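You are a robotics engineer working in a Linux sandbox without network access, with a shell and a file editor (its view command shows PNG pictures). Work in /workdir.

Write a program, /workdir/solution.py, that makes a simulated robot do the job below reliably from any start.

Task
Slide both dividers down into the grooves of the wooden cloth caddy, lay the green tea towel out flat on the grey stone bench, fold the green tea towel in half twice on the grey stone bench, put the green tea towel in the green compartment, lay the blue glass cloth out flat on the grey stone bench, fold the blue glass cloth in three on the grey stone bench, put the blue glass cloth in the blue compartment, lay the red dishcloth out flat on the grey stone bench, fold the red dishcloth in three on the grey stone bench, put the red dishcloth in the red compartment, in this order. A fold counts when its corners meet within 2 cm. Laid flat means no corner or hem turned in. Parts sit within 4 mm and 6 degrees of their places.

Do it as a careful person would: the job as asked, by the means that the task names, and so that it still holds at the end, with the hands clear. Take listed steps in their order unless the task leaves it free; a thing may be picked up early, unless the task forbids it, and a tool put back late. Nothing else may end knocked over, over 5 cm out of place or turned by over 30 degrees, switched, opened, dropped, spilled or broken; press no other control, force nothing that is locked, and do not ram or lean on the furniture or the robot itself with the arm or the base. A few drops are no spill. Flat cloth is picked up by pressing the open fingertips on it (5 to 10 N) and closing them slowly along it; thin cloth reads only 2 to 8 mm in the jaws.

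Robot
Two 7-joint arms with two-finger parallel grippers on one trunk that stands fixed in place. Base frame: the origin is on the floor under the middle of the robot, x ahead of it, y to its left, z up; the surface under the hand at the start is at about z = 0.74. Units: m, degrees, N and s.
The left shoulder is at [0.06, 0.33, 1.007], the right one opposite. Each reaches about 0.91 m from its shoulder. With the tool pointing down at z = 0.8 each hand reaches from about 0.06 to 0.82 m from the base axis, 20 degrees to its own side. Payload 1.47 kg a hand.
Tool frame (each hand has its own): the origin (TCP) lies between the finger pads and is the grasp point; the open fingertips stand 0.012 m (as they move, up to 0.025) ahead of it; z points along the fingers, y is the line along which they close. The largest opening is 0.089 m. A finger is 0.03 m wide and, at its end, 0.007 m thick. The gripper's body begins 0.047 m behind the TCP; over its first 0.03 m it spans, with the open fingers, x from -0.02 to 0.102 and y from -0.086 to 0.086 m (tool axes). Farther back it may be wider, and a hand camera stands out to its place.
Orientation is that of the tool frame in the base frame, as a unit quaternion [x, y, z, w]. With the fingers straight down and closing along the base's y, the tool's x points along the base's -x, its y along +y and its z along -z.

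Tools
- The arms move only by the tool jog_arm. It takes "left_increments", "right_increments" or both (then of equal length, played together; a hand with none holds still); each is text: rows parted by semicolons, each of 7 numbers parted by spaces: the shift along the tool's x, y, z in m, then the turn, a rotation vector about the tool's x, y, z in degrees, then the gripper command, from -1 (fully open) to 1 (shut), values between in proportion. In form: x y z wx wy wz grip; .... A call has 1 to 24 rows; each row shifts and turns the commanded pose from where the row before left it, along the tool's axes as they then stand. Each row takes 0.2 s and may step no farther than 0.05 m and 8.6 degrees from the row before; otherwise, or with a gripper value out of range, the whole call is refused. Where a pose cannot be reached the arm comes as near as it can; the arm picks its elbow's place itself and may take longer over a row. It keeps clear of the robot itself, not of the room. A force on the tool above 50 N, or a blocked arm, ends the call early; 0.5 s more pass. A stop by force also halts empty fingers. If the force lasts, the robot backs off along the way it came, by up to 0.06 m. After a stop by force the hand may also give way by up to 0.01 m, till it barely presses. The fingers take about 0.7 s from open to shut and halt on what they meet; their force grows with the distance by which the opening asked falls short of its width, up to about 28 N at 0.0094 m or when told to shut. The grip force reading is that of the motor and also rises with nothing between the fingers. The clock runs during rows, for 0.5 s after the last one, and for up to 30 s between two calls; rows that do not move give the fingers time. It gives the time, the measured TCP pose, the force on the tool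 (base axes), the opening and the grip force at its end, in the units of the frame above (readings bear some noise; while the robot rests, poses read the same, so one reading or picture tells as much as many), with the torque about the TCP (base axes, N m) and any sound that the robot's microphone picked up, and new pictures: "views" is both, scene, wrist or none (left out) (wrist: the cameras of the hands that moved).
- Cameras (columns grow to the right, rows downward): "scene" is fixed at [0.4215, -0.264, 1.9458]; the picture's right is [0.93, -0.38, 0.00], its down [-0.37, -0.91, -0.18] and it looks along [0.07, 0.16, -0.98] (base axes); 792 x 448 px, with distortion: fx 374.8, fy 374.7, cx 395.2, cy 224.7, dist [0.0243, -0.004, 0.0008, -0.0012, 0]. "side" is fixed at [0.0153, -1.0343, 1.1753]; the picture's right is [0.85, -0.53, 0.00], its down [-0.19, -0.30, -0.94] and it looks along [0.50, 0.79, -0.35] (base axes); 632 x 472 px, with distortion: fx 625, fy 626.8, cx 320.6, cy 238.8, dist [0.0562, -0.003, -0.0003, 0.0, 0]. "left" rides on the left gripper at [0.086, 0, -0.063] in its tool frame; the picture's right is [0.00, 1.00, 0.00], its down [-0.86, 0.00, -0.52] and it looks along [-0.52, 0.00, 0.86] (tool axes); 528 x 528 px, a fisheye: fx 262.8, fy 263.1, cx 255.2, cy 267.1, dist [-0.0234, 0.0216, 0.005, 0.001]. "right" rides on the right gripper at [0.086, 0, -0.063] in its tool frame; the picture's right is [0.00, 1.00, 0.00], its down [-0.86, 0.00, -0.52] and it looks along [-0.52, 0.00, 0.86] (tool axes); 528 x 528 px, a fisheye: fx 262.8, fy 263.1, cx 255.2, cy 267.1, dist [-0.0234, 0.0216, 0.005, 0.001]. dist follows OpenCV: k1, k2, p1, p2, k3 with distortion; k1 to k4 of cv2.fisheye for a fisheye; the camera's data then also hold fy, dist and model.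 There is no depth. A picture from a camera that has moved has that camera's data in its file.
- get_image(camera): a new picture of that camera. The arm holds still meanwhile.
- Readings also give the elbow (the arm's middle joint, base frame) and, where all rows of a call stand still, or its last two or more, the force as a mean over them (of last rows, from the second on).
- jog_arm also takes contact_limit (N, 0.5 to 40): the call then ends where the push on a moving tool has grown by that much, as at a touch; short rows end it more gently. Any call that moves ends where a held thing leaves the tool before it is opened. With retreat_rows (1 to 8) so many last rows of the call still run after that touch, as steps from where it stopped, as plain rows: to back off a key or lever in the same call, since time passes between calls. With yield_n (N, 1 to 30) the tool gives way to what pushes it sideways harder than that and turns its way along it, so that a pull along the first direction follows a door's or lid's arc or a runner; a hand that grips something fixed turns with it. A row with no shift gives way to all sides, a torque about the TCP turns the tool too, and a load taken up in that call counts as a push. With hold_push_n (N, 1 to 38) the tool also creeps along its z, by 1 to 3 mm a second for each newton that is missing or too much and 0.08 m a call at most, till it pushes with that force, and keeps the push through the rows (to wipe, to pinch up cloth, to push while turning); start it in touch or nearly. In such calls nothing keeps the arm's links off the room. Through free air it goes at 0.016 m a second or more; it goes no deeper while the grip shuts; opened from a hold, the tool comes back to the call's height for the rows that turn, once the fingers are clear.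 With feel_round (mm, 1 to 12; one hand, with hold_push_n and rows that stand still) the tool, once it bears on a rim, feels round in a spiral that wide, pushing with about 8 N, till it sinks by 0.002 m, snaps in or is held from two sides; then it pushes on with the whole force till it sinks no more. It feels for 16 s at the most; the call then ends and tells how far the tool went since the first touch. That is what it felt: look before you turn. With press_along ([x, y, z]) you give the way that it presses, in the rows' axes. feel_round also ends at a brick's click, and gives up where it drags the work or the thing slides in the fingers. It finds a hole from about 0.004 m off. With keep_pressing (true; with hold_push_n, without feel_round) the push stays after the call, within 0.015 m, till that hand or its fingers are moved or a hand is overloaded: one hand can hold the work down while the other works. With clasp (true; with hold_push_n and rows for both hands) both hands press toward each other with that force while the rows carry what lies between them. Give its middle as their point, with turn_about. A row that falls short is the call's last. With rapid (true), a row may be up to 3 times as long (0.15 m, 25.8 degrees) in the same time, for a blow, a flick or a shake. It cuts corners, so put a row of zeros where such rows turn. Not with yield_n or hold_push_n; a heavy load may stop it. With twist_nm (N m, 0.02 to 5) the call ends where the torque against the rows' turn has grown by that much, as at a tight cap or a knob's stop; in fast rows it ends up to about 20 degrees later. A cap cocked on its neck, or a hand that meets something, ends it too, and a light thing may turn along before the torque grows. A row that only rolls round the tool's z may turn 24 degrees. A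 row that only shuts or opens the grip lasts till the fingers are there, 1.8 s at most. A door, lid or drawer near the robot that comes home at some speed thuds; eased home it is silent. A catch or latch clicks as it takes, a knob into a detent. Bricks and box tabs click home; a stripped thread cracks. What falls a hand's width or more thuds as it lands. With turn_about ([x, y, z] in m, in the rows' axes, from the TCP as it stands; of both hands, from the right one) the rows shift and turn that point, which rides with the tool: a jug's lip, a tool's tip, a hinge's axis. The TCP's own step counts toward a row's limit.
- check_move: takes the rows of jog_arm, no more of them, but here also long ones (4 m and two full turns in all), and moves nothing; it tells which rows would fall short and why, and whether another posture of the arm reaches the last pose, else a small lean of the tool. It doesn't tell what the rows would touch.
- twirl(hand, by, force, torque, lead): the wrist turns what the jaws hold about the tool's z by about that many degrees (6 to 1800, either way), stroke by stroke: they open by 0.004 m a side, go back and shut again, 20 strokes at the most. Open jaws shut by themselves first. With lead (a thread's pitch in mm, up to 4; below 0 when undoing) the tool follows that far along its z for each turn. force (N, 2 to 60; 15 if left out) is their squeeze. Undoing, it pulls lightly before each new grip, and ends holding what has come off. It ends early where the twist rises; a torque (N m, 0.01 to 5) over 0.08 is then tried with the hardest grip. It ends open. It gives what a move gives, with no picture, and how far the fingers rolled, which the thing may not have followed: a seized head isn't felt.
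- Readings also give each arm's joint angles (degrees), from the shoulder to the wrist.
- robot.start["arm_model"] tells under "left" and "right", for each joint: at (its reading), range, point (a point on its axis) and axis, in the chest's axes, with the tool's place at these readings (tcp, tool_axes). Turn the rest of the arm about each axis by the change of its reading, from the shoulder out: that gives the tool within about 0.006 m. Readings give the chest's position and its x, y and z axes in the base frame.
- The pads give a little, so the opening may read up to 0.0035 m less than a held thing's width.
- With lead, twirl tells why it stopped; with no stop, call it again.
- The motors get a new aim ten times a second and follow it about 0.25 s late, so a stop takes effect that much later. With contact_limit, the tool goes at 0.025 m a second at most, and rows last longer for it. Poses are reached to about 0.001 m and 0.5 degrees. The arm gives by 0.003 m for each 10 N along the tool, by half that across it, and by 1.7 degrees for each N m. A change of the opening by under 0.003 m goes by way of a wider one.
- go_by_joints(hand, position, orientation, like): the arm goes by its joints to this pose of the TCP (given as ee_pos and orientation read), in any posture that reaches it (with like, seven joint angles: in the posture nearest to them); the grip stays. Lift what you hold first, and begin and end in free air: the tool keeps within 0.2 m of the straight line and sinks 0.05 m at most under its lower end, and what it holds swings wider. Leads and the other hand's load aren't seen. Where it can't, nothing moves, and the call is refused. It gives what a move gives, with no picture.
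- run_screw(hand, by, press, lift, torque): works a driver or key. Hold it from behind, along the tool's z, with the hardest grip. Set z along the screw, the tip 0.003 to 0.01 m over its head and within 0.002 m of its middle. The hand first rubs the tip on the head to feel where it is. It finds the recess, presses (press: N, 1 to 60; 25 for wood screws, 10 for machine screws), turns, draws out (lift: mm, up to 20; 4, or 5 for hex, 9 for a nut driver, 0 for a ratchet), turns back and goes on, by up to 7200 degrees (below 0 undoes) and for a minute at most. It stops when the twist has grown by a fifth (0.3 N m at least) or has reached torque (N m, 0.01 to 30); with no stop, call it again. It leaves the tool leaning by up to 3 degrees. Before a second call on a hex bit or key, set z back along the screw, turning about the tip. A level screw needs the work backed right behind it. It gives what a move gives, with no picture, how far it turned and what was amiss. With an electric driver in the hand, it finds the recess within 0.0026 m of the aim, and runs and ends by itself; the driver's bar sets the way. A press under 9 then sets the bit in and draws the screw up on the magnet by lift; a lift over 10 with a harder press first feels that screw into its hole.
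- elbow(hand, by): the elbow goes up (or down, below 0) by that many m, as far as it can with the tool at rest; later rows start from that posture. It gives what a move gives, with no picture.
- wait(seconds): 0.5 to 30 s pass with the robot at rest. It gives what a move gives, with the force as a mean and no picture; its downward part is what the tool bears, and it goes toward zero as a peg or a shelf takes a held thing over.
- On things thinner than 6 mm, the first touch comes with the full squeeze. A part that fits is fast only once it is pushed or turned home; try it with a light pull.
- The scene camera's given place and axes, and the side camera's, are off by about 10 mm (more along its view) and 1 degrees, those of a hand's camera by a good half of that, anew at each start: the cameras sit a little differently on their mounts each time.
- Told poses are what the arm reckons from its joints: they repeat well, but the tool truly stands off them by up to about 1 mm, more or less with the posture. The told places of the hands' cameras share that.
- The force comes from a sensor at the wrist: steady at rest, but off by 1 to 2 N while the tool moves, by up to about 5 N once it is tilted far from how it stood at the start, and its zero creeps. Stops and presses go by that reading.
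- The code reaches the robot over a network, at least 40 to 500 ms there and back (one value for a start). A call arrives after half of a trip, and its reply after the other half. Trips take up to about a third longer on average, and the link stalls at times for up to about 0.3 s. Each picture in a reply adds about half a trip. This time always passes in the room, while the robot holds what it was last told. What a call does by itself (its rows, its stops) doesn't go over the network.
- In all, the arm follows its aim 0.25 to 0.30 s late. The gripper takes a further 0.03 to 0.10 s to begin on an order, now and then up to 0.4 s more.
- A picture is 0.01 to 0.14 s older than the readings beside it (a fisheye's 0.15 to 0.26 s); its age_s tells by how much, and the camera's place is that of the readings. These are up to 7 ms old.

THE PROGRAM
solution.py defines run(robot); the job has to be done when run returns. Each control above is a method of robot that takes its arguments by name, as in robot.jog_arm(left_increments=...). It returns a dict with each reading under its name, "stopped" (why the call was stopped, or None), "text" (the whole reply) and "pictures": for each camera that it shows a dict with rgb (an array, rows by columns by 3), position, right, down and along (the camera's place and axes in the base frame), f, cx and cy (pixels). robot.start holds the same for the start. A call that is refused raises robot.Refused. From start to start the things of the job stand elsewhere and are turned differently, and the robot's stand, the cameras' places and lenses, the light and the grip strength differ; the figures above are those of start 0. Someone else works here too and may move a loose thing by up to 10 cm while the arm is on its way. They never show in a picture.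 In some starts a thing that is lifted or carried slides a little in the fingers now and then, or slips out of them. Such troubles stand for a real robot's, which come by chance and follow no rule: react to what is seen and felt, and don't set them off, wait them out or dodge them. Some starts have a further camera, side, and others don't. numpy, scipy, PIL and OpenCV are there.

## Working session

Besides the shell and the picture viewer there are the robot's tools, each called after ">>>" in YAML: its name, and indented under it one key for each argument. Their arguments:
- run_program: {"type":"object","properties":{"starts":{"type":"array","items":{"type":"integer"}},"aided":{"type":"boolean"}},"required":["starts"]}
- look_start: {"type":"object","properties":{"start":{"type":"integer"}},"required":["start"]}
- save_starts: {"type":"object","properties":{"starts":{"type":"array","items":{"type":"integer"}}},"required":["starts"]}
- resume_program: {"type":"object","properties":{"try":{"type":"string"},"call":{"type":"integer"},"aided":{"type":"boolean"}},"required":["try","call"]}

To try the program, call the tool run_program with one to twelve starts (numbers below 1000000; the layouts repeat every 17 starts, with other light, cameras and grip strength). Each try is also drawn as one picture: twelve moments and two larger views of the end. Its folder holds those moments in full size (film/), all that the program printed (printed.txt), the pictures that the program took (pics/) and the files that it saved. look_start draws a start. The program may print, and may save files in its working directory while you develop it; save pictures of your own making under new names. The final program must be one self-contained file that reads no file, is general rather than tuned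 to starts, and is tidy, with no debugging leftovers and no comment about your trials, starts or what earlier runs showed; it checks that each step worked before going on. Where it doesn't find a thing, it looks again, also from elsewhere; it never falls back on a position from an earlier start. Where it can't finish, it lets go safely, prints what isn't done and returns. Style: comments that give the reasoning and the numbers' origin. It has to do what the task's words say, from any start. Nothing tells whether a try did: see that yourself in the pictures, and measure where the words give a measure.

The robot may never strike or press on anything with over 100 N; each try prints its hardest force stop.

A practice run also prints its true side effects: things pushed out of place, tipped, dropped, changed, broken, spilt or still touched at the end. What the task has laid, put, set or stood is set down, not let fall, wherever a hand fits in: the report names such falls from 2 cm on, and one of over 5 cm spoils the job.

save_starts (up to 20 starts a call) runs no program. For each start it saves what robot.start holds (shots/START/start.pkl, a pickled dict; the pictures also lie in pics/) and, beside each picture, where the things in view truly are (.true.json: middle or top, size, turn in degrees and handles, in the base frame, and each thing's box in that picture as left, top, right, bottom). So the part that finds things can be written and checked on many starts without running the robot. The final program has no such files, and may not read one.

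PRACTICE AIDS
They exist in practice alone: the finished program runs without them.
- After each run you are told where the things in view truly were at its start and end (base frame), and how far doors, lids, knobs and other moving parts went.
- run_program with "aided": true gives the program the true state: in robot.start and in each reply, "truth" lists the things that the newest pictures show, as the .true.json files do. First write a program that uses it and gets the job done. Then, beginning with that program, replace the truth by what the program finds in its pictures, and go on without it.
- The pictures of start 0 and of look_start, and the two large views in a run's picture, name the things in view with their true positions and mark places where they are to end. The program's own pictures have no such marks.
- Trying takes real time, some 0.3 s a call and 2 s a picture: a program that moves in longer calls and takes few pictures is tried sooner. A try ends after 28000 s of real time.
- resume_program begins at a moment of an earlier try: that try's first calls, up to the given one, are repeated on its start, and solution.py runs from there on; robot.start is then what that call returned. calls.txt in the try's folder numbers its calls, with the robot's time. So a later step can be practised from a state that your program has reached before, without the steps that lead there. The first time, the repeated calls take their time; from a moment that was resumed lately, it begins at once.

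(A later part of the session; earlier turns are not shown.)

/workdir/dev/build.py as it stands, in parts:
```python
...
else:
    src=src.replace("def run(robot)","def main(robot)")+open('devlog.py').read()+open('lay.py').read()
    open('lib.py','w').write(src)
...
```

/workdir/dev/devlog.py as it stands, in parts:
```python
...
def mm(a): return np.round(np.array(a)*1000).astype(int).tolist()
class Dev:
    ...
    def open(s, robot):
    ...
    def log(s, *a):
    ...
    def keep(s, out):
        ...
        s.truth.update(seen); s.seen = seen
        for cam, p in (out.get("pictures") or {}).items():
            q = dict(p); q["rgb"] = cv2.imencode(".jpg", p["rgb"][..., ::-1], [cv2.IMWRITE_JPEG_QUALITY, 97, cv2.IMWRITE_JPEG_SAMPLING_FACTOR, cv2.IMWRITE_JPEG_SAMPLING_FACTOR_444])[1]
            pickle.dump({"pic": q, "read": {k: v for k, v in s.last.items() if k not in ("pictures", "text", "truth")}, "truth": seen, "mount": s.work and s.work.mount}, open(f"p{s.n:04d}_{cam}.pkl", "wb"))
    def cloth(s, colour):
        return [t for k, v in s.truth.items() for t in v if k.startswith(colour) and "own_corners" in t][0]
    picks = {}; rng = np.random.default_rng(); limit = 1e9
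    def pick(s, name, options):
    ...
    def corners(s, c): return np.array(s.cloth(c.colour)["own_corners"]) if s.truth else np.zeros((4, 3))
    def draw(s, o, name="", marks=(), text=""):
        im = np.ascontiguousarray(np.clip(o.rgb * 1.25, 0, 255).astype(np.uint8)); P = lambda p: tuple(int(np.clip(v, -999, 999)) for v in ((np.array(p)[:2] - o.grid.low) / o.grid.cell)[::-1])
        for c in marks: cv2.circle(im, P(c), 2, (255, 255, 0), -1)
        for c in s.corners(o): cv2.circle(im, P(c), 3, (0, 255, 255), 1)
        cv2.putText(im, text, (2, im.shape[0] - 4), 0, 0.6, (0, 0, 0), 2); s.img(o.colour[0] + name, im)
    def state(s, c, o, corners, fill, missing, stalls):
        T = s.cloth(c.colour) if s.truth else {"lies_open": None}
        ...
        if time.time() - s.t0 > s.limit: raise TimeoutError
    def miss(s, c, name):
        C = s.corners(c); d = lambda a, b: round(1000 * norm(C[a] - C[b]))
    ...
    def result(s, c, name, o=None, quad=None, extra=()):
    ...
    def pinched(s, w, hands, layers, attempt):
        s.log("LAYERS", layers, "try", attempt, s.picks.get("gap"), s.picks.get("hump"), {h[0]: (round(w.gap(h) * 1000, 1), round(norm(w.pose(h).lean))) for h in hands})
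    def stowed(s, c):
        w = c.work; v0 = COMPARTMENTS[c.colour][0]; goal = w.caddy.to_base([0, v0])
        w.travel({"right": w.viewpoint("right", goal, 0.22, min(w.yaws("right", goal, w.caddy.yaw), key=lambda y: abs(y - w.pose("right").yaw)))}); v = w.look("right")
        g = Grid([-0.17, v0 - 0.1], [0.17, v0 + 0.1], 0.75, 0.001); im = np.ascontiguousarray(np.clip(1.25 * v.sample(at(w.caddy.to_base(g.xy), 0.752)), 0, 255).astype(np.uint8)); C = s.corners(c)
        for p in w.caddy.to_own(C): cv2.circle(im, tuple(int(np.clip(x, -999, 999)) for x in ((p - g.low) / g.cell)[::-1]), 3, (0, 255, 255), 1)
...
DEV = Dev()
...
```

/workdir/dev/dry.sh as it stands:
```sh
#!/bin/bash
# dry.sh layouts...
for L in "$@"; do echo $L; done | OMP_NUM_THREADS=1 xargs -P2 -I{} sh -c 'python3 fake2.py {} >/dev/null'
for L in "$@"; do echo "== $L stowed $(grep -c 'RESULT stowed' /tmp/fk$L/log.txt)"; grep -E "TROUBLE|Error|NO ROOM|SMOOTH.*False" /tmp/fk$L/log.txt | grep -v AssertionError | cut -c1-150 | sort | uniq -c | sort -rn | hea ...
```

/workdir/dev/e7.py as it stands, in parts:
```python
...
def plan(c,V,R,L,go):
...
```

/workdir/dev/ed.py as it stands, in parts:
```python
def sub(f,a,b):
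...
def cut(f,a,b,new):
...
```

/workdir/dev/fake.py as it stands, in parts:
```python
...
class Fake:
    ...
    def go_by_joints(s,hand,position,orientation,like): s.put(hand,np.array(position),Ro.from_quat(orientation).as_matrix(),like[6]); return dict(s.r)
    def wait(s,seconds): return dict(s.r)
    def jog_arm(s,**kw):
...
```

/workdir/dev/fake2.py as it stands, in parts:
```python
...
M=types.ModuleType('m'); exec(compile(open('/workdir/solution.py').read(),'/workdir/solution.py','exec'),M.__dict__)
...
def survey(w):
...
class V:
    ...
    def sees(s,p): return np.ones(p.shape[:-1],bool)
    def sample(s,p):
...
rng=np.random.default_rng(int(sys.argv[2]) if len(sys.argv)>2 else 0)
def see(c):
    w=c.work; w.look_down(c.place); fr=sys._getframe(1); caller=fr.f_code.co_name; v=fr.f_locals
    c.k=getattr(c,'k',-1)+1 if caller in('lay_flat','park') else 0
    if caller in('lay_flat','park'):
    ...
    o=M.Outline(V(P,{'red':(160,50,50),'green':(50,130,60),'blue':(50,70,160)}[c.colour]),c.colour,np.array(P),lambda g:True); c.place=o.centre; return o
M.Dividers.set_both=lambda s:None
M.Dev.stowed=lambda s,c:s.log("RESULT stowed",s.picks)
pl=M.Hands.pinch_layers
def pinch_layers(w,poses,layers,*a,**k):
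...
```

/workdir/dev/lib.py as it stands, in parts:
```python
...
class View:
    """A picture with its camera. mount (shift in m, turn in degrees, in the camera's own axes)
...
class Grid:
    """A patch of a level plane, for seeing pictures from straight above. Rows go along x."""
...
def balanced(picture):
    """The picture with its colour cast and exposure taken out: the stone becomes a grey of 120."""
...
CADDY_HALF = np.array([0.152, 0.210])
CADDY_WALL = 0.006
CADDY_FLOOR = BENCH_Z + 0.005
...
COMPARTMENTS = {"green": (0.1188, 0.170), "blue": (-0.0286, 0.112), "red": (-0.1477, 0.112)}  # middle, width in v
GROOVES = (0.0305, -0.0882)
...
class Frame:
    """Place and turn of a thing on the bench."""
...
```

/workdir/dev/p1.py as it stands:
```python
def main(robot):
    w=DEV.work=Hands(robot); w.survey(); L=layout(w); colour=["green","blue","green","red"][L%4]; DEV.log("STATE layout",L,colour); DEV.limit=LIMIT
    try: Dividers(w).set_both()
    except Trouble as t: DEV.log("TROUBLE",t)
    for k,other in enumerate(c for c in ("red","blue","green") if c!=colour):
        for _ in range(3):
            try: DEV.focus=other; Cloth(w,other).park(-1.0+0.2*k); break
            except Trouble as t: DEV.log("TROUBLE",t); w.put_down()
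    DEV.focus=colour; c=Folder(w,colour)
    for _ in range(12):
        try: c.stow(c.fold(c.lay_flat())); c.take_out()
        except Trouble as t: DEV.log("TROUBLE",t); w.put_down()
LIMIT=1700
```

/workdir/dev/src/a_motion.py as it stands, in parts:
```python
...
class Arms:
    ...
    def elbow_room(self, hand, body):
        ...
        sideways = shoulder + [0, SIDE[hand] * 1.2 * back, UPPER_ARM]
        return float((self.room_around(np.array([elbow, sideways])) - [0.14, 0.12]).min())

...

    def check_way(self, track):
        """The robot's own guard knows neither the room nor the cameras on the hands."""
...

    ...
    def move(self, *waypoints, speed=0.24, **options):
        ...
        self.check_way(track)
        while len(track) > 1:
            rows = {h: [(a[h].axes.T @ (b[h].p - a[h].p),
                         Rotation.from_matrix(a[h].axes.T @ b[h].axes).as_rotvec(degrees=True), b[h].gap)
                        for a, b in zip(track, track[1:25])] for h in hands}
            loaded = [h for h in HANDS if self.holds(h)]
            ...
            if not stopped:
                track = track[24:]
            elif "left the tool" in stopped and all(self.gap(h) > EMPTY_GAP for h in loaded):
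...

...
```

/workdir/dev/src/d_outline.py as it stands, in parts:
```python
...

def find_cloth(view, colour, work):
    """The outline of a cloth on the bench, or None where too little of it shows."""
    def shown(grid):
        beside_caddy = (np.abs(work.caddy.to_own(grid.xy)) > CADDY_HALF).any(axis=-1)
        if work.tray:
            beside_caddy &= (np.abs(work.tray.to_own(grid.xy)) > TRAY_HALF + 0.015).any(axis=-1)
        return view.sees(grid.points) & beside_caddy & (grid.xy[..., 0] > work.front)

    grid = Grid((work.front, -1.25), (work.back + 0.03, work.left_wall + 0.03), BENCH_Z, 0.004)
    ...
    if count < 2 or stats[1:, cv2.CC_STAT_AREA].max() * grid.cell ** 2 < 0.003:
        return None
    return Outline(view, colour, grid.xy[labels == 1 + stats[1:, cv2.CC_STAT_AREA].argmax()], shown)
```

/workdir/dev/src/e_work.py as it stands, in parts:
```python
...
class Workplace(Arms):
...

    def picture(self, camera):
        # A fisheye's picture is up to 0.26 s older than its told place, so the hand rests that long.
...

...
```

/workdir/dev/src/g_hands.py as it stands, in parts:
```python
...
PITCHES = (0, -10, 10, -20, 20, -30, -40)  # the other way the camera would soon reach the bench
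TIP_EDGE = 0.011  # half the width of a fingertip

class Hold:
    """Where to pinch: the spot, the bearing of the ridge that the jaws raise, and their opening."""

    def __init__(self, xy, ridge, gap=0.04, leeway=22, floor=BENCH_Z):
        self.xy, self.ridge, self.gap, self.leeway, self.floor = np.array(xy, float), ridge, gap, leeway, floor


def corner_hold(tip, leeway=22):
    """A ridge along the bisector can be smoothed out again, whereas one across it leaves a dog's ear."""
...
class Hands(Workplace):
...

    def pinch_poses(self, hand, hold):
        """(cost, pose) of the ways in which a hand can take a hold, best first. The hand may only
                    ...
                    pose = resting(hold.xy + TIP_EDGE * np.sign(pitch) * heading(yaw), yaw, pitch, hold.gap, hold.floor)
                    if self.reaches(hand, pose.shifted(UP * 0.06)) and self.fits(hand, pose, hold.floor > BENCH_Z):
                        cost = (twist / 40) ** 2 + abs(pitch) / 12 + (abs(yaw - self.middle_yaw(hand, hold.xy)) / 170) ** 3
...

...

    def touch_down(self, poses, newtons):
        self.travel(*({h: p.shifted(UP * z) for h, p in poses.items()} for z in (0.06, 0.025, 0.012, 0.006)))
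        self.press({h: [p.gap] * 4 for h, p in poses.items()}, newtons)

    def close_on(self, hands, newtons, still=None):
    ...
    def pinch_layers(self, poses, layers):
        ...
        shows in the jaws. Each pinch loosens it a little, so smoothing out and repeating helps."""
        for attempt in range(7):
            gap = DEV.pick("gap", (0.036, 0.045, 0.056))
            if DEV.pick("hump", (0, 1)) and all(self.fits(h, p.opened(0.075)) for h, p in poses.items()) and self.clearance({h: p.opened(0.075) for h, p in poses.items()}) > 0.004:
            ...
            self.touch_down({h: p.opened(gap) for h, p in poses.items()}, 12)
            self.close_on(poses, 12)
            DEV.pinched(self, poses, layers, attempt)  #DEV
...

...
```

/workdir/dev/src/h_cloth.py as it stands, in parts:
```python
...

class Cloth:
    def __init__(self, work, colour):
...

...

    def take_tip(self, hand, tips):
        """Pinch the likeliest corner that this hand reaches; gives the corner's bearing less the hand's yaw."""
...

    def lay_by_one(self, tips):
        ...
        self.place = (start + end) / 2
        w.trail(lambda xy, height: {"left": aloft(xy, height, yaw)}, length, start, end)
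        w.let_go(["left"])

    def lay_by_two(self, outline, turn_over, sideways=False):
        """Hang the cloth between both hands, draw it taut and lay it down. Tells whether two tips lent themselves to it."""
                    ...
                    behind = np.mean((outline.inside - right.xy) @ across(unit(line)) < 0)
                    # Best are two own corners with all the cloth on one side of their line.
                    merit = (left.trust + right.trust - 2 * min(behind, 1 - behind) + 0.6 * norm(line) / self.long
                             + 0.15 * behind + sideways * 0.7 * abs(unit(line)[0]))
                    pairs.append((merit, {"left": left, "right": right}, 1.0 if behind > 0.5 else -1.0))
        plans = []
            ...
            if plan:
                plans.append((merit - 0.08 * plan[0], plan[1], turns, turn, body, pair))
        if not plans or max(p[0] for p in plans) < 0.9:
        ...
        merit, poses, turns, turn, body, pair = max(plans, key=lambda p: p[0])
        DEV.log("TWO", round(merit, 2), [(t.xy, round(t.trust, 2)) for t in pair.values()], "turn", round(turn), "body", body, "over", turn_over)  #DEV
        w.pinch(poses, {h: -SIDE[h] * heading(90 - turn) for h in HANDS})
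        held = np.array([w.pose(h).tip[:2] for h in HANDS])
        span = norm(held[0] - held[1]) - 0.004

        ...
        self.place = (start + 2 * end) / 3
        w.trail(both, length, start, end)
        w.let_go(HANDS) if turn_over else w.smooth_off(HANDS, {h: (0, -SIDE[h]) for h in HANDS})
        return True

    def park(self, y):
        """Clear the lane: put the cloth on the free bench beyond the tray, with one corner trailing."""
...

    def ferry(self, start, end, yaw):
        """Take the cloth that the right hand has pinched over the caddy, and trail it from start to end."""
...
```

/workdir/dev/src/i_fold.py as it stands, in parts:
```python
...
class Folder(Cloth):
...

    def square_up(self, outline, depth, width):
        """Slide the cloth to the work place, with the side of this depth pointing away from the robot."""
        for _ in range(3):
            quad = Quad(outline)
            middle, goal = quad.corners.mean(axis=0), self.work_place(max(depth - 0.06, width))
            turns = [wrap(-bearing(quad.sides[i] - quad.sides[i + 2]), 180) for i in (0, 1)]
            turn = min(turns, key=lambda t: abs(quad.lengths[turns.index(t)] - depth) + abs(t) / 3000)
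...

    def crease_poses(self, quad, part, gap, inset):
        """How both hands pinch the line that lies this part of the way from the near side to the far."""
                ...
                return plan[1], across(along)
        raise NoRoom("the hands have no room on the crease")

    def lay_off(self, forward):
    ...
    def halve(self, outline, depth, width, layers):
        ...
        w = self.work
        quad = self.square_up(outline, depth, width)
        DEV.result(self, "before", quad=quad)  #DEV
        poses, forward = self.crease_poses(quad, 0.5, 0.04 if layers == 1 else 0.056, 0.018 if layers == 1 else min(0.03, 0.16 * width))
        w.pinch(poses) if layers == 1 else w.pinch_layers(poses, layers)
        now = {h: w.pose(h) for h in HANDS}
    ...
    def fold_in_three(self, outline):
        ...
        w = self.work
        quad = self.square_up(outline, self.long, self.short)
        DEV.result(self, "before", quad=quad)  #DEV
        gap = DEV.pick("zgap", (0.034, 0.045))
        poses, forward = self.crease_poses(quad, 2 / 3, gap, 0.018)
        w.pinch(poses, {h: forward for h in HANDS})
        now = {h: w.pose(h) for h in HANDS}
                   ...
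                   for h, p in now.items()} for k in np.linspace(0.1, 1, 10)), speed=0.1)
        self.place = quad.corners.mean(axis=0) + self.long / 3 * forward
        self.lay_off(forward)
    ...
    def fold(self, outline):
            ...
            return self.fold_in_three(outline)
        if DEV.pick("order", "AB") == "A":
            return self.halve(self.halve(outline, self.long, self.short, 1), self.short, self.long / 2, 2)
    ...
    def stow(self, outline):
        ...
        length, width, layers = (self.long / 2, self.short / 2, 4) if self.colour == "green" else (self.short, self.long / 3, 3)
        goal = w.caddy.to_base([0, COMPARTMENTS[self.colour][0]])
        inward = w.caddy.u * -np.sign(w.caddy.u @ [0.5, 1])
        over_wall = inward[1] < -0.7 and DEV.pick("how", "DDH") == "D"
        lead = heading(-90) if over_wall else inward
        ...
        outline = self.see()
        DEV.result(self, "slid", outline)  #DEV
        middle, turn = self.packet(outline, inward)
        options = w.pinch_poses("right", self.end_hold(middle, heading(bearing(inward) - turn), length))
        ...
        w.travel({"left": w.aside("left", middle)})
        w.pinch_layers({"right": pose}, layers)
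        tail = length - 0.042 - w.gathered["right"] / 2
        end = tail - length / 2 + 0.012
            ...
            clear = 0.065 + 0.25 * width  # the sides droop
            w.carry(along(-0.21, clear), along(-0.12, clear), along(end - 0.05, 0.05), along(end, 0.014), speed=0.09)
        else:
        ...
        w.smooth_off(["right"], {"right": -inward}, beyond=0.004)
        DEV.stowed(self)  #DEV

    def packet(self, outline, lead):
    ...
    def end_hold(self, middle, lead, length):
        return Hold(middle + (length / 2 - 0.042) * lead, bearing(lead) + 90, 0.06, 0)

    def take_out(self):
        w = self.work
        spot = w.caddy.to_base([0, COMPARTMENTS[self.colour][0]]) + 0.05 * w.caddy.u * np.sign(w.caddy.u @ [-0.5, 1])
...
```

View /tmp/m.png

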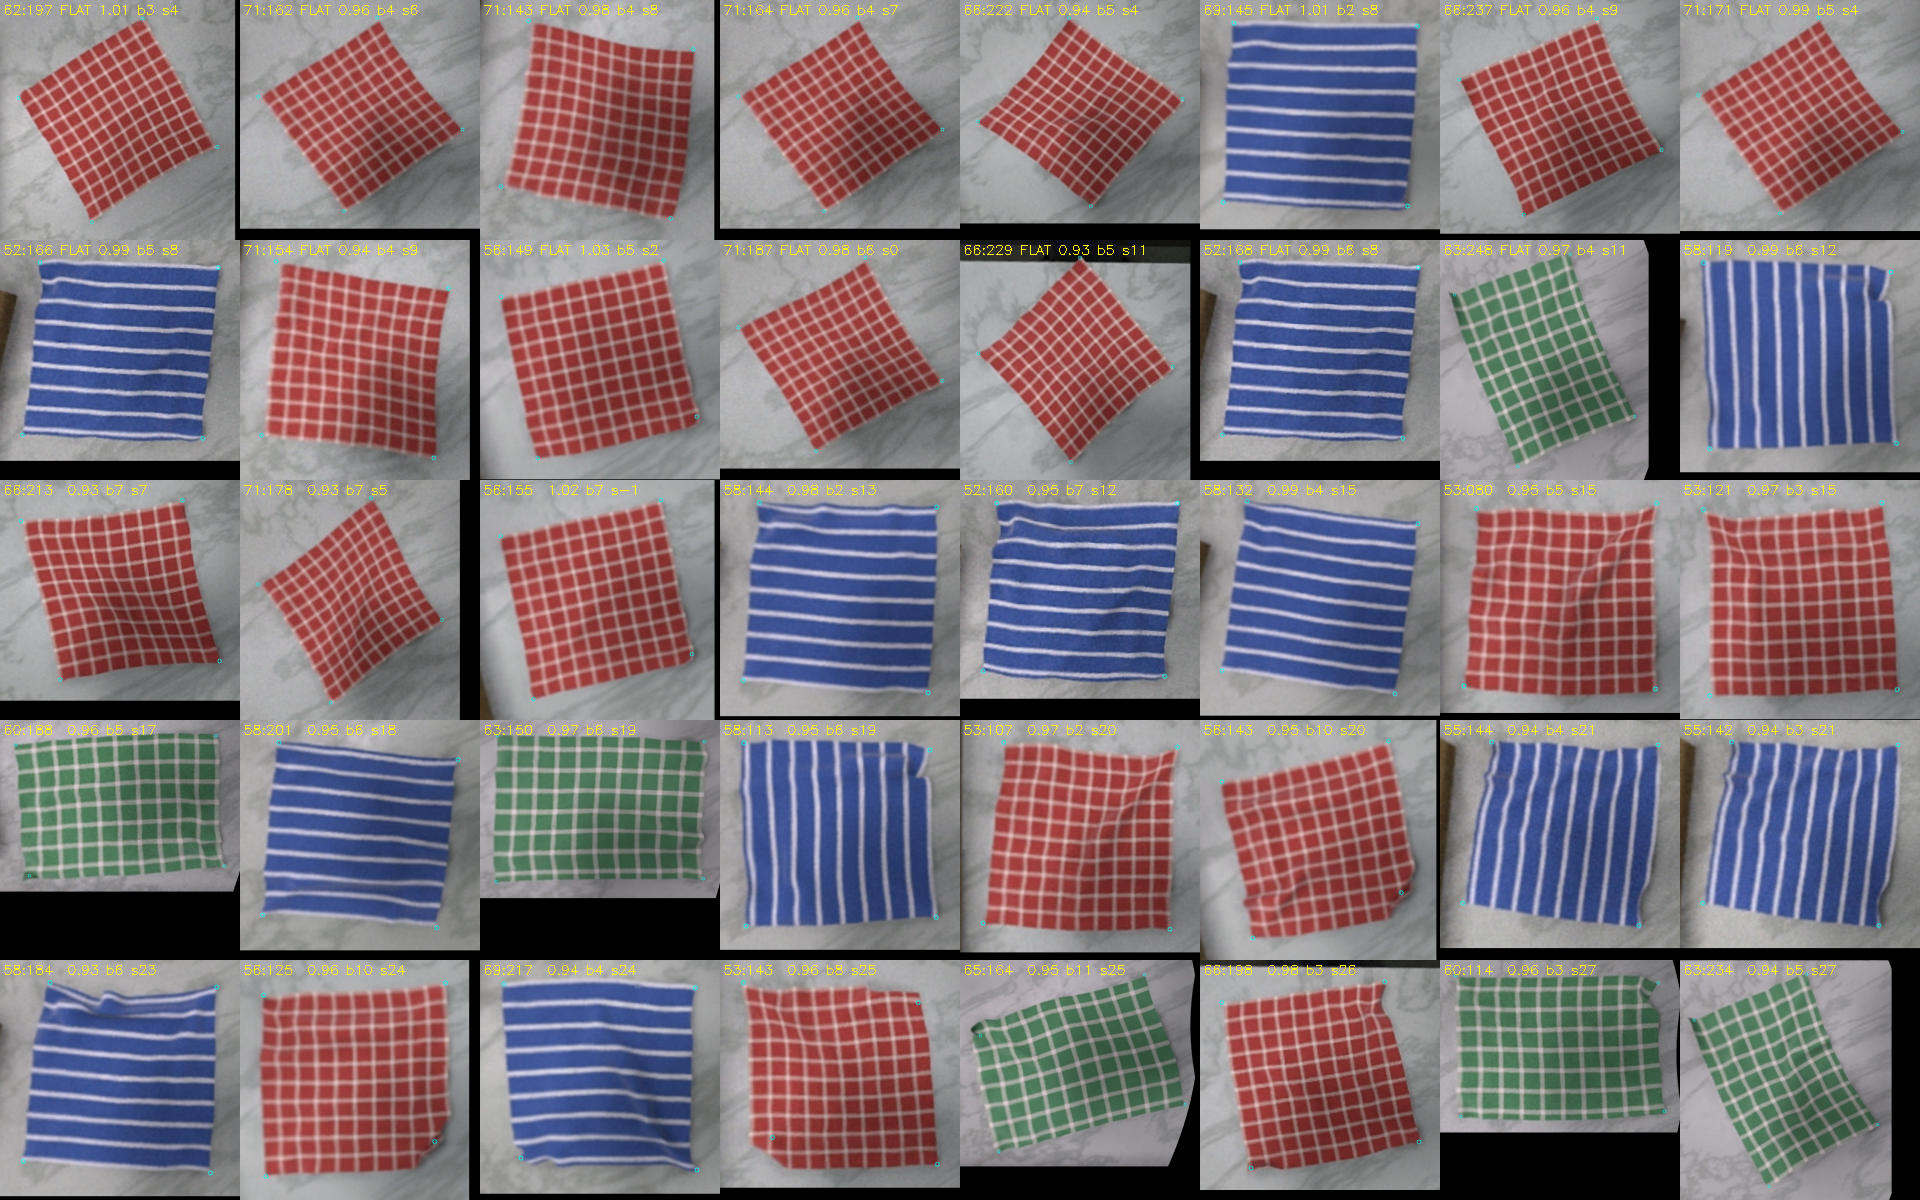

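```bash
cd /workdir/dev; python3 - <<'E'
from ed import sub,cut
# ---- elbow guard
sub('a_motion.py','- [0.14, 0.12]).min())','- [0.152, 0.12]).min())')
sub('a_motion.py','''    def check_way(self, track):''','''    def mind_elbow(self):
        """Straight moves let the left elbow wander toward the wall, by some 6 mm a row. Near the
        wall it is raised upright again. Tells how many rows may pass before the next such check."""
        def spare():
            return self.room_around(np.array([self.read["left_elbow"]]))[0] - 0.135

        if spare() < 0.035 and self.read["left_elbow"][1] - self.body("left", self.pose("left"))[0][-1, 1] > 0.015:
            before = spare()  #DEV
            self.read = self.robot.elbow(hand="left", by=0.08)
            DEV.log("ELBOW", round(before, 3), round(spare(), 3))  #DEV
        return int(np.clip(spare() / 0.005, 6, 24))

    def check_way(self, track):''')
sub('a_motion.py','''        while len(track) > 1:
            rows =''','''        while len(track) > 1:
            count = self.mind_elbow() if "left" in hands and not options else 24
            rows =''')
sub('a_motion.py','zip(track, track[1:25])]','zip(track, track[1:count + 1])]')
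sub('a_motion.py','track = track[24:]','track = track[count:]')
# ---- holds with a way
sub('g_hands.py','''    """Where to pinch: the spot, the bearing of the ridge that the jaws raise, and their opening."""

    def __init__(self, xy, ridge, gap=0.04, leeway=22, floor=BENCH_Z):
        self.xy, self.ridge, self.gap, self.leeway, self.floor = np.array(xy, float), ridge, gap, leeway, floor
''','''    """Where to pinch: the spot, the bearing of the ridge that the jaws raise, and their opening.
    way is a shift along the bench for which the hand must have room too."""

    def __init__(self, xy, ridge, gap=0.04, leeway=22, floor=BENCH_Z, way=None):
        self.xy, self.ridge, self.gap, self.leeway, self.floor = np.array(xy, float), ridge, gap, leeway, floor
        self.stations = [np.zeros(3)] if way is None else [np.zeros(3), at(way, 0)]
''')
sub('g_hands.py','''                    if self.reaches(hand, pose.shifted(UP * 0.06)) and self.fits(hand, pose, hold.floor > BENCH_Z):''',
'''                    if all(self.reaches(hand, pose.shifted(by + UP * 0.06)) and self.fits(hand, pose.shifted(by), hold.floor > BENCH_Z)
                           for by in hold.stations):''')
sub('g_hands.py','''        for _ in range(3):
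            self.touch_down(poses, 8)
            self.close_on(poses, 8, still)
            poses = {h: p.opened(p.gap + 0.008) for h, p in poses.items() if not self.holds(h)}''','''        for least in (FIRM_GAP, FIRM_GAP, EMPTY_GAP):
            self.touch_down(poses, 8)
            self.close_on(poses, 8, still)
            poses = {h: p.opened(p.gap + 0.008) for h, p in poses.items() if self.gap(h) < least}''')
sub('g_hands.py','''TIP_EDGE = 0.011''','''FIRM_GAP = 0.0017  # less in the jaws is a shred of hem, which will slip out
TIP_EDGE = 0.011''')
sub('g_hands.py','''    def touch_down(self, poses, newtons):
        self.travel(*({h: p.shifted(UP * z) for h, p in poses.items()} for z in (0.06, 0.025, 0.012, 0.006)))
        self.press({h: [p.gap] * 4 for h, p in poses.items()}, newtons)
''','''    def touch_down(self, poses, newtons, rows=4):
        if any(self.holds(h) for h in poses):
            self.set_gap({h: p.gap for h, p in poses.items()})
        self.travel(*({h: p.shifted(UP * z) for h, p in poses.items()} for z in (0.06, 0.025, 0.012, 0.006)))
        self.press({h: [p.gap] * rows for h, p in poses.items()}, newtons)
''')
sub('g_hands.py','''    def pinch_poses(self, hand, hold):''','''    def lane_views(self):
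        return [self.look_down([self.front + 0.28, y], 0.38) for y in (self.lane_right() + 0.15, self.left_wall - 0.16)]

    def look_right(self, xy, height=0.3):
        """A view of the bench around xy from the right hand, beyond the lane."""
        self.travel({"left": self.aside("left", [0, min(xy[1], -0.1)])})
        self.rise("right", 0.92)
        self.swing("right", self.viewpoint("right", xy, height, self.middle_yaw("right", xy) - 30))
        return self.look("right")

    def pinch_poses(self, hand, hold):''')
cut('g_hands.py','''        for attempt in range(7):
            gap = DEV''','''            self.close_on(poses, 12)''','''        for attempt in range(5):
            wide = {h: p.opened(0.075) for h, p in poses.items()}
            if DEV.pick("hump", (0, 1)) and all(self.fits(h, p) for h, p in wide.items()) and self.clearance(wide) > 0.004:
                self.touch_down(wide, 12)
                self.press({h: np.linspace(0.071, 0.059, 4) for h in poses}, 12)
            self.touch_down(poses, 12)
''')
# ---- policy
cut('h_cloth.py','''class Cloth:''','''    def take_tip(''','''class Lost(Trouble):
    """The cloth is not in the lane."""


class Cloth:
    def __init__(self, work, colour, parking):
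        self.work, self.colour = work, colour
        self.long, self.short = CLOTH_SIZE[colour]
        self.diagonal = float(np.hypot(self.long, self.short))
        self.place = np.array([work.front + 0.28, 0.27])
        self.parking = np.array([work.front + 0.2, parking])
        self.held = []  # where the hands last let go of it

    def shows_in_lane(self, view):
        outline = find_cloth(view, self.colour, self.work)
        if outline is None or outline.centre[1] < self.work.lane_right() - 0.03:
            return None
        self.place = (outline.rim.min(axis=0) + outline.rim.max(axis=0)) / 2
        return outline

    def see(self):
        w = self.work
        for height in (0.31, 0.33, 0.36, 0.4):
            outline = self.shows_in_lane(w.look_down(self.place, height))
            if outline and (outline.whole or height == 0.4):
                return outline
            if not outline and not any(self.shows_in_lane(view) for view in w.lane_views()):
                break
        raise Lost("the cloth was not found")

    def work_place(self, width):
        """Where the middle of something this wide is best put for both hands to work on it."""
        return np.array([max(self.work.front + 0.26, 0.51), self.work.lane_middle(width)])

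    def was_held(self, xy):
        return any(norm(xy - spot) < 0.06 for spot in self.held)

    def lay_flat(self):
        """Hanging and trailing opens the heap, but the cloth remembers its creases, and small flaps
        stay turned in. Those on top are swept out; those beneath come on top when it is turned over."""
        best, stalls, turned_over = 0.0, 0, False
        for _ in range(24):
            try:
                outline = self.see()
                spread = Spread(outline)
                DEV.state(self, outline, spread)  #DEV
                if spread.opened:
                    outline, spread = self.sweep_out(outline, spread)
                if spread.flat:
                    return outline
                stalls, best = (0, spread.fill) if spread.fill > best + 0.03 else (stalls + 1, best)
                turned_over = not turned_over and (stalls == 3 or stalls > 0 and spread.opened and spread.missing.max() < 0.065)
                if stalls > 4 or not self.lay_by_two(outline, turned_over):
                    self.lay_by_one(outline.tips)
                    best = 0.0
            except Lost:
                raise
            except Trouble as trouble:
                DEV.log("TROUBLE", trouble)  #DEV
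                self.work.put_down()
                best = min(best, 0.3)
        raise Trouble("it would not lie flat")

    def sweep_out(self, outline, spread):
        """Sweep toward the corners of the hems that are too short, for as long as that helps."""
        def merit():
            return spread.fill - np.maximum(spread.short, 0).sum() - spread.blunt.sum()

        best, in_vain = merit(), []
        for _ in range(10):
            options = []
            for i in range(4):
                for j, direction in (((i + 1) % 4, unit(spread.hems[i])), (i, -unit(spread.hems[i]))):
                    lack = (spread.corners[j] - spread.shown[j]) @ direction
                    need = max(spread.short[i], 1.5 * spread.blunt[j])
                    alike = [norm(xy - spread.shown[j]) < 0.1 for xy, way in in_vain if way @ direction > 0.7]
                    if need > 0.009 and not any(alike):
                        rank = need * (1 + self.was_held(spread.shown[j])) + 0.5 * lack + 2 * spread.blunt[j]
                        options.append((rank / (1 + 2 * len(alike)), j, 2 * i + 1 - j, direction, min(max(need, lack), 0.09)))
            if spread.flat or not spread.opened or not options or len(in_vain) == 3:
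                break
            _, j, other, direction, depth = max(options, key=lambda option: option[0])
            in_vain.append((spread.shown[j], direction))
            if self.sweep(outline, spread.shown[j], spread.shown[other % 4], direction, depth):
                outline = self.see()
                spread = Spread(outline)
                DEV.state(self, outline, spread)  #DEV
            if merit() > best + 0.012:
                best, in_vain = merit(), []
        return outline, spread

    def sweep(self, outline, corner, far_corner, direction, depth):
        """One hand holds the far end of a hem down, while the other grazes along it and off its corner.
        That unrolls a flap and drives out ridges. Across the weave the cloth would only be pulled askew."""
        w = self.work
        inward = across(direction) * np.sign(across(direction) @ (outline.centre - corner))
        start = outline.nearest(corner - (depth + 0.03) * direction - 0.03 * inward) + 0.018 * inward
        way = ((corner - start) @ direction + depth + 0.006) * direction
        end = np.clip(start + way, [0.29, w.lane_right() + 0.035], [w.back - 0.055, w.left_wall - 0.065])
        shift = end - start - way
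        if norm(shift) > 0.012:
            spot = outline.centre + 0.06 * unit(shift)
            w.slide(Hold(spot, bearing(shift), 0.08, 90), (spot + shift, 0))
            start, far_corner, self.place = start + shift, far_corner + shift, self.place + shift
        anchor = far_corner + 0.04 * direction + 0.025 * inward
        for spot in (anchor, (2 * anchor + start) / 3 + 0.04 * inward, anchor + 0.1 * inward):
            holds = Hold(start, bearing(direction) + DEV.pick("blade", (0, 90)), 0.012, 45, way=end - start), Hold(spot, bearing(direction), 0.025, 90)
            plans = [(*plan, hand) for hand in HANDS for plan in [w.pair_plan(dict(zip((hand, OTHER[hand]), holds)))] if plan]
            if plans:
                break
        else:
            DEV.log("SWEEP none", start, end)  #DEV
            return False
        _, poses, hand = min(plans, key=lambda plan: plan[0])
        w.touch_down(poses, 5, rows=8)
        grazing = w.pose(hand).shifted(UP * DEV.pick("lift", (0.001, 0.0017, 0.0026)))
        w.go(hand, grazing)
        first = w.force(hand)  #DEV
        stop = w.go(hand, grazing.shifted(at(end - start, 0)), contact_limit=8)
        DEV.log("SWEEP", hand[0], mm(depth), DEV.picks, "pitch", round(poses[hand].lean @ direction), "F", first[2], "anchor", w.force(OTHER[hand]), stop); DEV.picks = {}; DEV.arrow = (start, end)  #DEV
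        w.back_off(HANDS)
        return True

''')
sub('h_cloth.py','''        w.trail(lambda xy, height: {"left": aloft(xy, height, yaw)}, length, start, end)
''','''        w.trail(lambda xy, height: {"left": aloft(xy, height, yaw)}, length, start, end)
        self.held = []
''')
sub('h_cloth.py','def lay_by_two(self, outline, turn_over, sideways=False):','def lay_by_two(self, outline, turn_over):')
cut('h_cloth.py','''                    # Best are two own corners''','''                    pairs.append(''','''                    # Best are two open corners with a whole hem between them, and all the cloth on one
                    # side of it. What was held last time cannot have fallen open, so it is left to hang now.
                    hem = max(np.exp(-((norm(line) - side) / 0.025) ** 2) for side in (self.long, self.short))
                    merit = (sum(t.trust + 0.6 * t.clean - 0.2 * self.was_held(t.xy) for t in (left, right))
                             + 0.5 * hem * min(left.clean, right.clean) + 0.5 * norm(line) / self.long
                             - 2 * min(behind, 1 - behind) + 0.1 * behind)
''')
sub('h_cloth.py','plans.append((merit - 0.08 * plan[0]','plans.append((merit - 0.05 * plan[0]')
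sub('h_cloth.py','''round(t.trust, 2)) for t in pair.values()], "turn"''','''round(t.trust, 2), round(t.clean, 2)) for t in pair.values()], "turn"''')
sub('h_cloth.py','''        w.pinch(poses, {h: -SIDE[h] * heading(90 - turn) for h in HANDS})
''','''        self.held = [t.xy for t in pair.values()]
        w.pinch(poses, {h: -SIDE[h] * heading(90 - turn) for h in HANDS})
''')
sub('h_cloth.py','''        w.trail(both, length, start, end)
''','''        w.trail(both, length, start, end)
        self.held = [w.pose(h).tip[:2] for h in HANDS]
''')
cut('h_cloth.py','''    def park(self, y):''','''    def ferry(''','''    def park(self):
        """Clear the lane: put the cloth on the free bench beyond the tray, with one corner trailing."""
        for _ in range(4):
            tips = self.see().tips
            if self.take_tip("right", tips) is not None:
                return self.ferry(self.parking + [0.07, 0], self.parking - [0.08, 0], 150)
            self.lay_by_one(tips)
        raise Trouble("the right hand does not reach it")

    def fetch(self):
        """Bring the cloth into the lane from where it waits, or from wherever it has fallen."""
        w = self.work
        for spot in (self.parking, w.caddy.centre, *([w.front + 0.25, y] for y in (-0.6, -0.85, -1.05))):
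            outline = find_cloth(w.look_right(np.array(spot)), self.colour, w, anywhere=True)
            if outline and norm(outline.centre - spot) > 0.09:
                outline = find_cloth(w.look_right(outline.centre), self.colour, w, anywhere=True)
            if outline:
                tips = [t for t in outline.tips if w.free_floor(t.xy[None])[0] > 0.045 and w.from_caddy(at(t.xy, 0)[None])[0] > 0]
                if self.take_tip("right", tips) is None:
                    self.take_anywhere(outline.inside)
                break
        else:
            self.take_anywhere(w.caddy.to_base(self.in_compartment()))
        self.ferry(np.array([w.front + 0.38, w.lane_right() + 0.15]), np.array([w.front + 0.1, w.lane_right() + 0.31]), 200)
        self.held = []

    def take_anywhere(self, points):
        """Pinch a cloth that lies on or in something: at one of its points, with a free floor beneath."""
        w = self.work
        if len(points) < 50:
            raise Trouble("the cloth is nowhere on the bench")
        merit = np.minimum(w.free_floor(points), 0.045) - 0.1 * np.linalg.norm(points - points.mean(axis=0), axis=1)
        for spot in points[np.argsort(-merit)[:400:20]]:
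            floor = BENCH_Z if w.from_caddy(at(spot, 0)[None])[0] > 0 else CADDY_FLOOR
            for _, pose in w.pinch_poses("right", Hold(spot, w.caddy.yaw + 90, 0.04, 45, floor))[:1]:
                DEV.log("ONE anywhere", spot)  #DEV
                return w.pinch({"right": pose})
        raise Trouble("the cloth lies out of reach")

    def in_compartment(self):
        """The cloth's white lines over the floor of its own colour, as points in the caddy's axes."""
        w = self.work
        middle, width = COMPARTMENTS[self.colour]
        for _ in range(3):
            before = w.caddy
            view = w.look_right(before.to_base([0, middle]), 0.27)
            w.see_caddy(view.picture)
            if w.caddy.apart(before) < 0.02:
                break
        grid = Grid((-0.14, middle - width / 2 + 0.004), (0.14, middle + width / 2 - 0.004), 0, 0.002)
        rgb = view.sample(at(w.caddy.to_base(grid.xy), CADDY_FLOOR + 0.005))
        weakest = rgb.min(axis=-1)
        return grid.xy[(weakest > 1.6 * np.percentile(weakest, 40) + 8) & (woodiness(rgb) < 0.12)]

''')
sub('d_outline.py','''def find_cloth(view, colour, work):
    """The outline of a cloth on the bench, or None where too little of it shows."""
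    def shown(grid):
        beside_caddy = (np.abs(work.caddy.to_own(grid.xy)) > CADDY_HALF).any(axis=-1)
        if work.tray:
            beside_caddy &= (np.abs(work.tray.to_own(grid.xy)) > TRAY_HALF + 0.015).any(axis=-1)
        return view.sees(grid.points) & beside_caddy & (grid.xy[..., 0] > work.front)
''','''def find_cloth(view, colour, work, anywhere=False):
    """The outline of a cloth on the bench (anywhere: on the caddy too), or None where too little of it shows."""
    def shown(grid):
        middle, width = COMPARTMENTS[colour]
        uv = work.caddy.to_own(grid.xy)
        clear = (np.abs(uv - [0, middle]) > [CADDY_HALF[0], width / 2 + 0.01] if anywhere else np.abs(uv) > CADDY_HALF).any(axis=-1)
        if work.tray and colour == "red":
            clear &= (np.abs(work.tray.to_own(grid.xy)) > TRAY_HALF + 0.015).any(axis=-1)
        return view.sees(grid.points) & clear & (grid.xy[..., 0] > work.front)
''')
sub('e_work.py','''    def picture(self, camera):''','''    def free_floor(self, xy):
        """How far each plan position is from the caddy's walls and dividers, the tray and the bench's edge."""
        uv = self.caddy.to_own(xy)
        beyond = (np.abs(uv) - CADDY_HALF).max(axis=1)
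        free = np.where(beyond > 0, beyond, np.minimum(-beyond - CADDY_WALL, np.abs(uv[:, 1:] - GROOVES).min(axis=1)))
        if self.tray:
            free = np.minimum(free, (np.abs(self.tray.to_own(xy)) - TRAY_HALF).max(axis=1))
        return np.minimum(free, xy[:, 0] - self.front + 0.02)

    def picture(self, camera):''')
# ---- fold
cut('i_fold.py','''    def square_up(''','''    def crease_poses(''','''    def square_up(self, outline, depth, width, *crease):
        """Slide the cloth till the side of this depth points away from the robot and both hands reach the crease."""
        w = self.work
        for _ in range(3):
            quad = Quad(outline)
            middle, goal = quad.corners.mean(axis=0), self.work_place(max(depth - 0.06, width))
            turns = [wrap(-bearing(quad.sides[i] - quad.sides[i + 2]), 180) for i in (0, 1)]
            turn = min(turns, key=lambda t: abs(quad.lengths[turns.index(t)] - depth) + abs(t) / 3000)
            if abs(turn) < 18 and quad.corners[:, 0].min() > w.front + 0.01 and quad.corners[:, 1].min() > w.lane_right() + 0.01:
                poses = self.crease_poses(quad, *crease)
                if poses:
                    DEV.result(self, "before", quad=quad)  #DEV
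                    return poses
            spot = middle + 0.25 * min(depth, width) * unit(goal - middle) * (abs(turn) < 30)
            w.slide(Hold(spot, 0, 0.08, 90), (Frame(*goal, turn).to_base(spot - middle), turn))
            self.place = goal
            outline = self.see()
        raise Trouble("the hands have no room on the crease")

''')
sub('i_fold.py','''        raise NoRoom("the hands have no room on the crease")
''','''        return None
''')
cut('i_fold.py','''        quad = self.square_up(outline, depth, width)
''','''        w.pinch(poses) if layers''','''        gap, inset = (0.04, 0.018) if layers == 1 else (DEV.pick("gap", (0.04, 0.052)), min(0.03, 0.16 * width))
        poses, forward = self.square_up(outline, depth, width, 0.5, gap, inset)
''')
cut('i_fold.py','''        quad = self.square_up(outline, self.long, self.short)
''','''        w.pinch(poses, {h: forward''','''        gap = DEV.pick("zgap", (0.034, 0.045))
        poses, forward = self.square_up(outline, self.long, self.short, 2 / 3, gap, 0.018)
''')
sub('i_fold.py','self.place = quad.corners.mean(axis=0) + self.long / 3 * forward','self.place = self.place + self.long / 3 * forward')
sub('i_fold.py','''        if DEV.pick("order", "AB") == "A":''','''        if np.ptp(outline.rim[:, 0]) > np.ptp(outline.rim[:, 1]):''')
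sub('i_fold.py','''        goal = w.caddy.to_base([0, COMPARTMENTS[self.colour][0]])
        inward =''','''        self.in_compartment()
        gap = DEV.pick("gap", (0.04, 0.052))
        self.inset = gap / 2 + DEV.pick("over", (0.012, 0.026) if layers == 3 else (-0.003, 0.012, 0.026))
        back = DEV.pick("back", (0, 0.03))
        goal = w.caddy.to_base([0, COMPARTMENTS[self.colour][0]])
        inward =''')
sub('i_fold.py','DEV.pick("how", "DDH")','DEV.pick("how", "D")')
sub('i_fold.py','''        DEV.result(self, "slid", outline)  #DEV
''','''        keep = DEV.picks; DEV.result(self, "slid", outline); DEV.picks = keep  #DEV
''')
sub('i_fold.py','''w.pinch_layers({"right": pose}, layers)
        tail = length - 0.042 - w.gathered["right"] / 2''','''w.pinch_layers({"right": pose.opened(gap)}, layers)
        tail = length - self.inset - gap / 2''')
sub('i_fold.py','''along(end - 0.05, 0.05), along(end, 0.014), speed=0.09)''','''along(end - 0.05, 0.055), along(end - 0.015 + back, 0.04), along(end - 0.5 * back, 0.014), speed=0.09)''')
sub('i_fold.py','''        DEV.stowed(self)  #DEV
''','''        DEV.stowed(self, self.in_compartment())  #DEV
''')
sub('i_fold.py','(length / 2 - 0.042) * lead','(length / 2 - self.inset) * lead')
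cut('i_fold.py','''
    def take_out(self):''',None,'')
s=open('devlog.py').read()
a=s.index("    def state(s"); b=s.index("    def miss(")
s=s[:a]+'''    arrow = None
    def state(s, c, o, p):
        T = s.cloth(c.colour) if s.truth else {"lies_open": None}
        s.log("STATE", s.n, c.colour, f"t{time.time()-s.t0:.0f} fill {p.fill:.2f} true", T["lies_open"], *(("short", mm(p.short), "blunt", mm(p.blunt), "FLAT" * bool(p.flat)) if p.opened else ()))
        s.draw(o, "", p.corners, f"{p.fill:.2f}" + (f" s{p.short.max()*1000:.0f} b{p.blunt.max()*1000:.0f}" if p.opened else ""))
        if time.time() - s.t0 > s.limit + 500 * p.flat: raise TimeoutError
'''+s[b:]
s=s.replace("        for c in marks: cv2","        if s.arrow: cv2.arrowedLine(im, P(s.arrow[0]), P(s.arrow[1]), (255, 160, 0), 1); s.arrow = None\n        for c in marks: cv2")
a=s.index("    def stowed(s"); b=s.index("        g = Grid([-0.17")
s=s[:a]+'''    def stowed(s, c, white):
        w = c.work; v0 = COMPARTMENTS[c.colour][0]; v = View(balanced(s.pics["right"]), w.mount["right"])
        s.log("WHITE", len(white), len(white) and mm(np.percentile(white - [0, v0], [1, 99], axis=0)))
'''+s[b:]
s=s.replace('''        for cam, p in (out.get("pictures") or {}).items():
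''','''        for cam, p in (out.get("pictures") or {}).items():
            s.pics[cam] = p
''').replace("    picks = {};","    pics = {}; picks = {};").replace('s.picks.get("gap"), s.picks.get("hump")','mm(max(w.gathered[h] for h in hands)), s.picks.get("hump")')
open('devlog.py','w').write(s)
open('src/j_job.py','w').write('''# ---------------------------------------------------------------- the job

def clear_lane(work, cloth, waiting):
    """See to it that this cloth, and no other, lies in the lane. A neighbour may cling to one that is carried."""
    for _ in range(10):
        views = work.lane_views()
        present = [c for c in (cloth, *waiting) if any(c.shows_in_lane(view) for view in views)]
        if present == [cloth]:
            return
        if present:
            present[-1].park()
        else:
            cloth.fetch()
    raise Trouble("the cloths do not come apart")
''')
open('p1.py','w').write('''def main(robot):
    w=DEV.work=Hands(robot); w.survey(); L=layout(w); colour=["green","blue","green","red"][(L+SHIFT)%4]; DEV.log("STATE layout",L,colour); DEV.limit=LIMIT
    try: Dividers(w).set_both()
    except Trouble as t: DEV.log("TROUBLE",t)
    others=[Folder(w,c,y) for c,y in zip([c for c in ("green","blue","red") if c!=colour],(-0.8,-1.0))]
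    DEV.focus=colour; c=Folder(w,colour,-0.6)
    for _ in range(12):
        try: clear_lane(w,c,others); c.stow(c.fold(c.lay_flat())); c.parking=w.caddy.centre
        except Trouble as t: DEV.log("TROUBLE",t); w.put_down()
        if time.time()-DEV.t0>LIMIT: break
LIMIT=2000; SHIFT=1
''')
s=open('fake2.py').read()
s=s.replace("caller in('lay_flat','park')","caller in('lay_flat','park','sweep_out')")
s=s.replace("M.Dev.stowed=lambda s,c:","M.Dev.stowed=lambda s,c,x:")
s=s.replace("M.Dividers.set_both=","""def clear_lane(w,c,others):
    w.lane_views()
    if not hasattr(c,'k'): [o.park() for o in others]
    else: c.fetch()
M.clear_lane=clear_lane; M.find_cloth=lambda *a,**k:None
def inc(c):
    c.work.look_right(c.work.caddy.to_base([0,M.COMPARTMENTS[c.colour][0]]),.27); return rng.normal(size=(200,2))*.02+[0,M.COMPARTMENTS[c.colour][0]]
M.Cloth.in_compartment=inc
M.Dividers.set_both=""")
open('fake2.py','w').write(s)
s=open('fake.py').read().replace("    def wait(","    def elbow(s,hand,by): return dict(s.r)\n    def wait(")
open('fake.py','w').write(s)
E
sed -i 's/SMOOTH.\*False/SWEEP none/' dry.sh; python3 build.py p1.py; time ./dry.sh $(seq 0 16)
```

```text
== 0 stowed 3
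== 1 stowed 3
      1 SWEEP none [0.6373 0.3564] [0.5483 0.3705]
== 2 stowed 4
== 3 stowed 2
      1 TROUBLE the packet is out of reach
== 4 stowed 3
      1 TROUBLE there is no room for that move
      1 NO ROOM 8 12 -0.02 {'l': (array([0.2573, 0.2311, 0.7709]), 232, array([-6., -8.]))}
      1 NO ROOM 19 23 -0.02 {'l': (array([0.2573, 0.2311, 0.7709]), 232, array([-6., -8.]))}
      1 NO ROOM 15 19 -0.02 {'l': (array([0.2573, 0.2311, 0.7709]), 232, array([-6., -8.]))}
== 5 stowed 2
      1 TROUBLE the packet is out of reach
      1 SWEEP none [0.5373 0.4291] [0.4483 0.4432]
== 6 stowed 3
== 7 stowed 2
      1 TROUBLE the packet is out of reach
== 8 stowed 4
      1 TROUBLE there is no room for that move
      1 NO ROOM 22 26 -0.078 {'l': (array([0.2867, 0.3193, 0.7694]), 207, array([0., 0.]))}
      1 NO ROOM 20 24 -0.078 {'l': (array([0.2867, 0.3193, 0.7694]), 207, array([0., 0.]))}
      1 NO ROOM 18 22 -0.078 {'l': (array([0.2867, 0.3193, 0.7694]), 207, array([0., 0.]))}
== 9 stowed 1
      1 TROUBLE the packet is out of reach
== 10 stowed 4
      1 SWEEP none [ 0.6457 -0.0346] [ 0.729 -0.021]
      1 NO ROOM 22 31 -0.018 {'l': (array([ 0.5505, -0.0506,  0.7732]), 118, array([  9., -18.])), 'r': (array([ 0.6724, -0.0269,  0.7705]), 208, array([0., 0
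== 11 stowed 2
== 12 stowed 3
      1 TROUBLE there is no room for that move
      1 NO ROOM 25 29 -0.043 {'l': (array([0.3337, 0.2853, 0.7694]), 207, array([0., 0.]))}
      1 NO ROOM 24 28 -0.043 {'l': (array([0.3337, 0.2853, 0.7694]), 207, array([0., 0.]))}
      1 NO ROOM 22 26 -0.043 {'l': (array([0.3337, 0.2853, 0.7694]), 207, array([0., 0.]))}
== 13 stowed 1
      1 TROUBLE the packet is out of reach
      1 SWEEP none [0.5748 0.3904] [0.4865 0.3708]
== 14 stowed 3
== 15 stowed 2
== 16 stowed 3
      1 TROUBLE there is no room for that move
      1 NO ROOM 22 26 -0.009 {'l': (array([0.3137, 0.2453, 0.7694]), 207, array([0., 0.]))}
      1 NO ROOM 18 22 -0.009 {'l': (array([0.3137, 0.2453, 0.7694]), 207, array([0., 0.]))}
      1 NO ROOM 16 20 -0.009 {'l': (array([0.3137, 0.2453, 0.7694]), 207, array([0., 0.]))}
real	2m18.293s
user	4m28.065s
sys	0m2.652s
```

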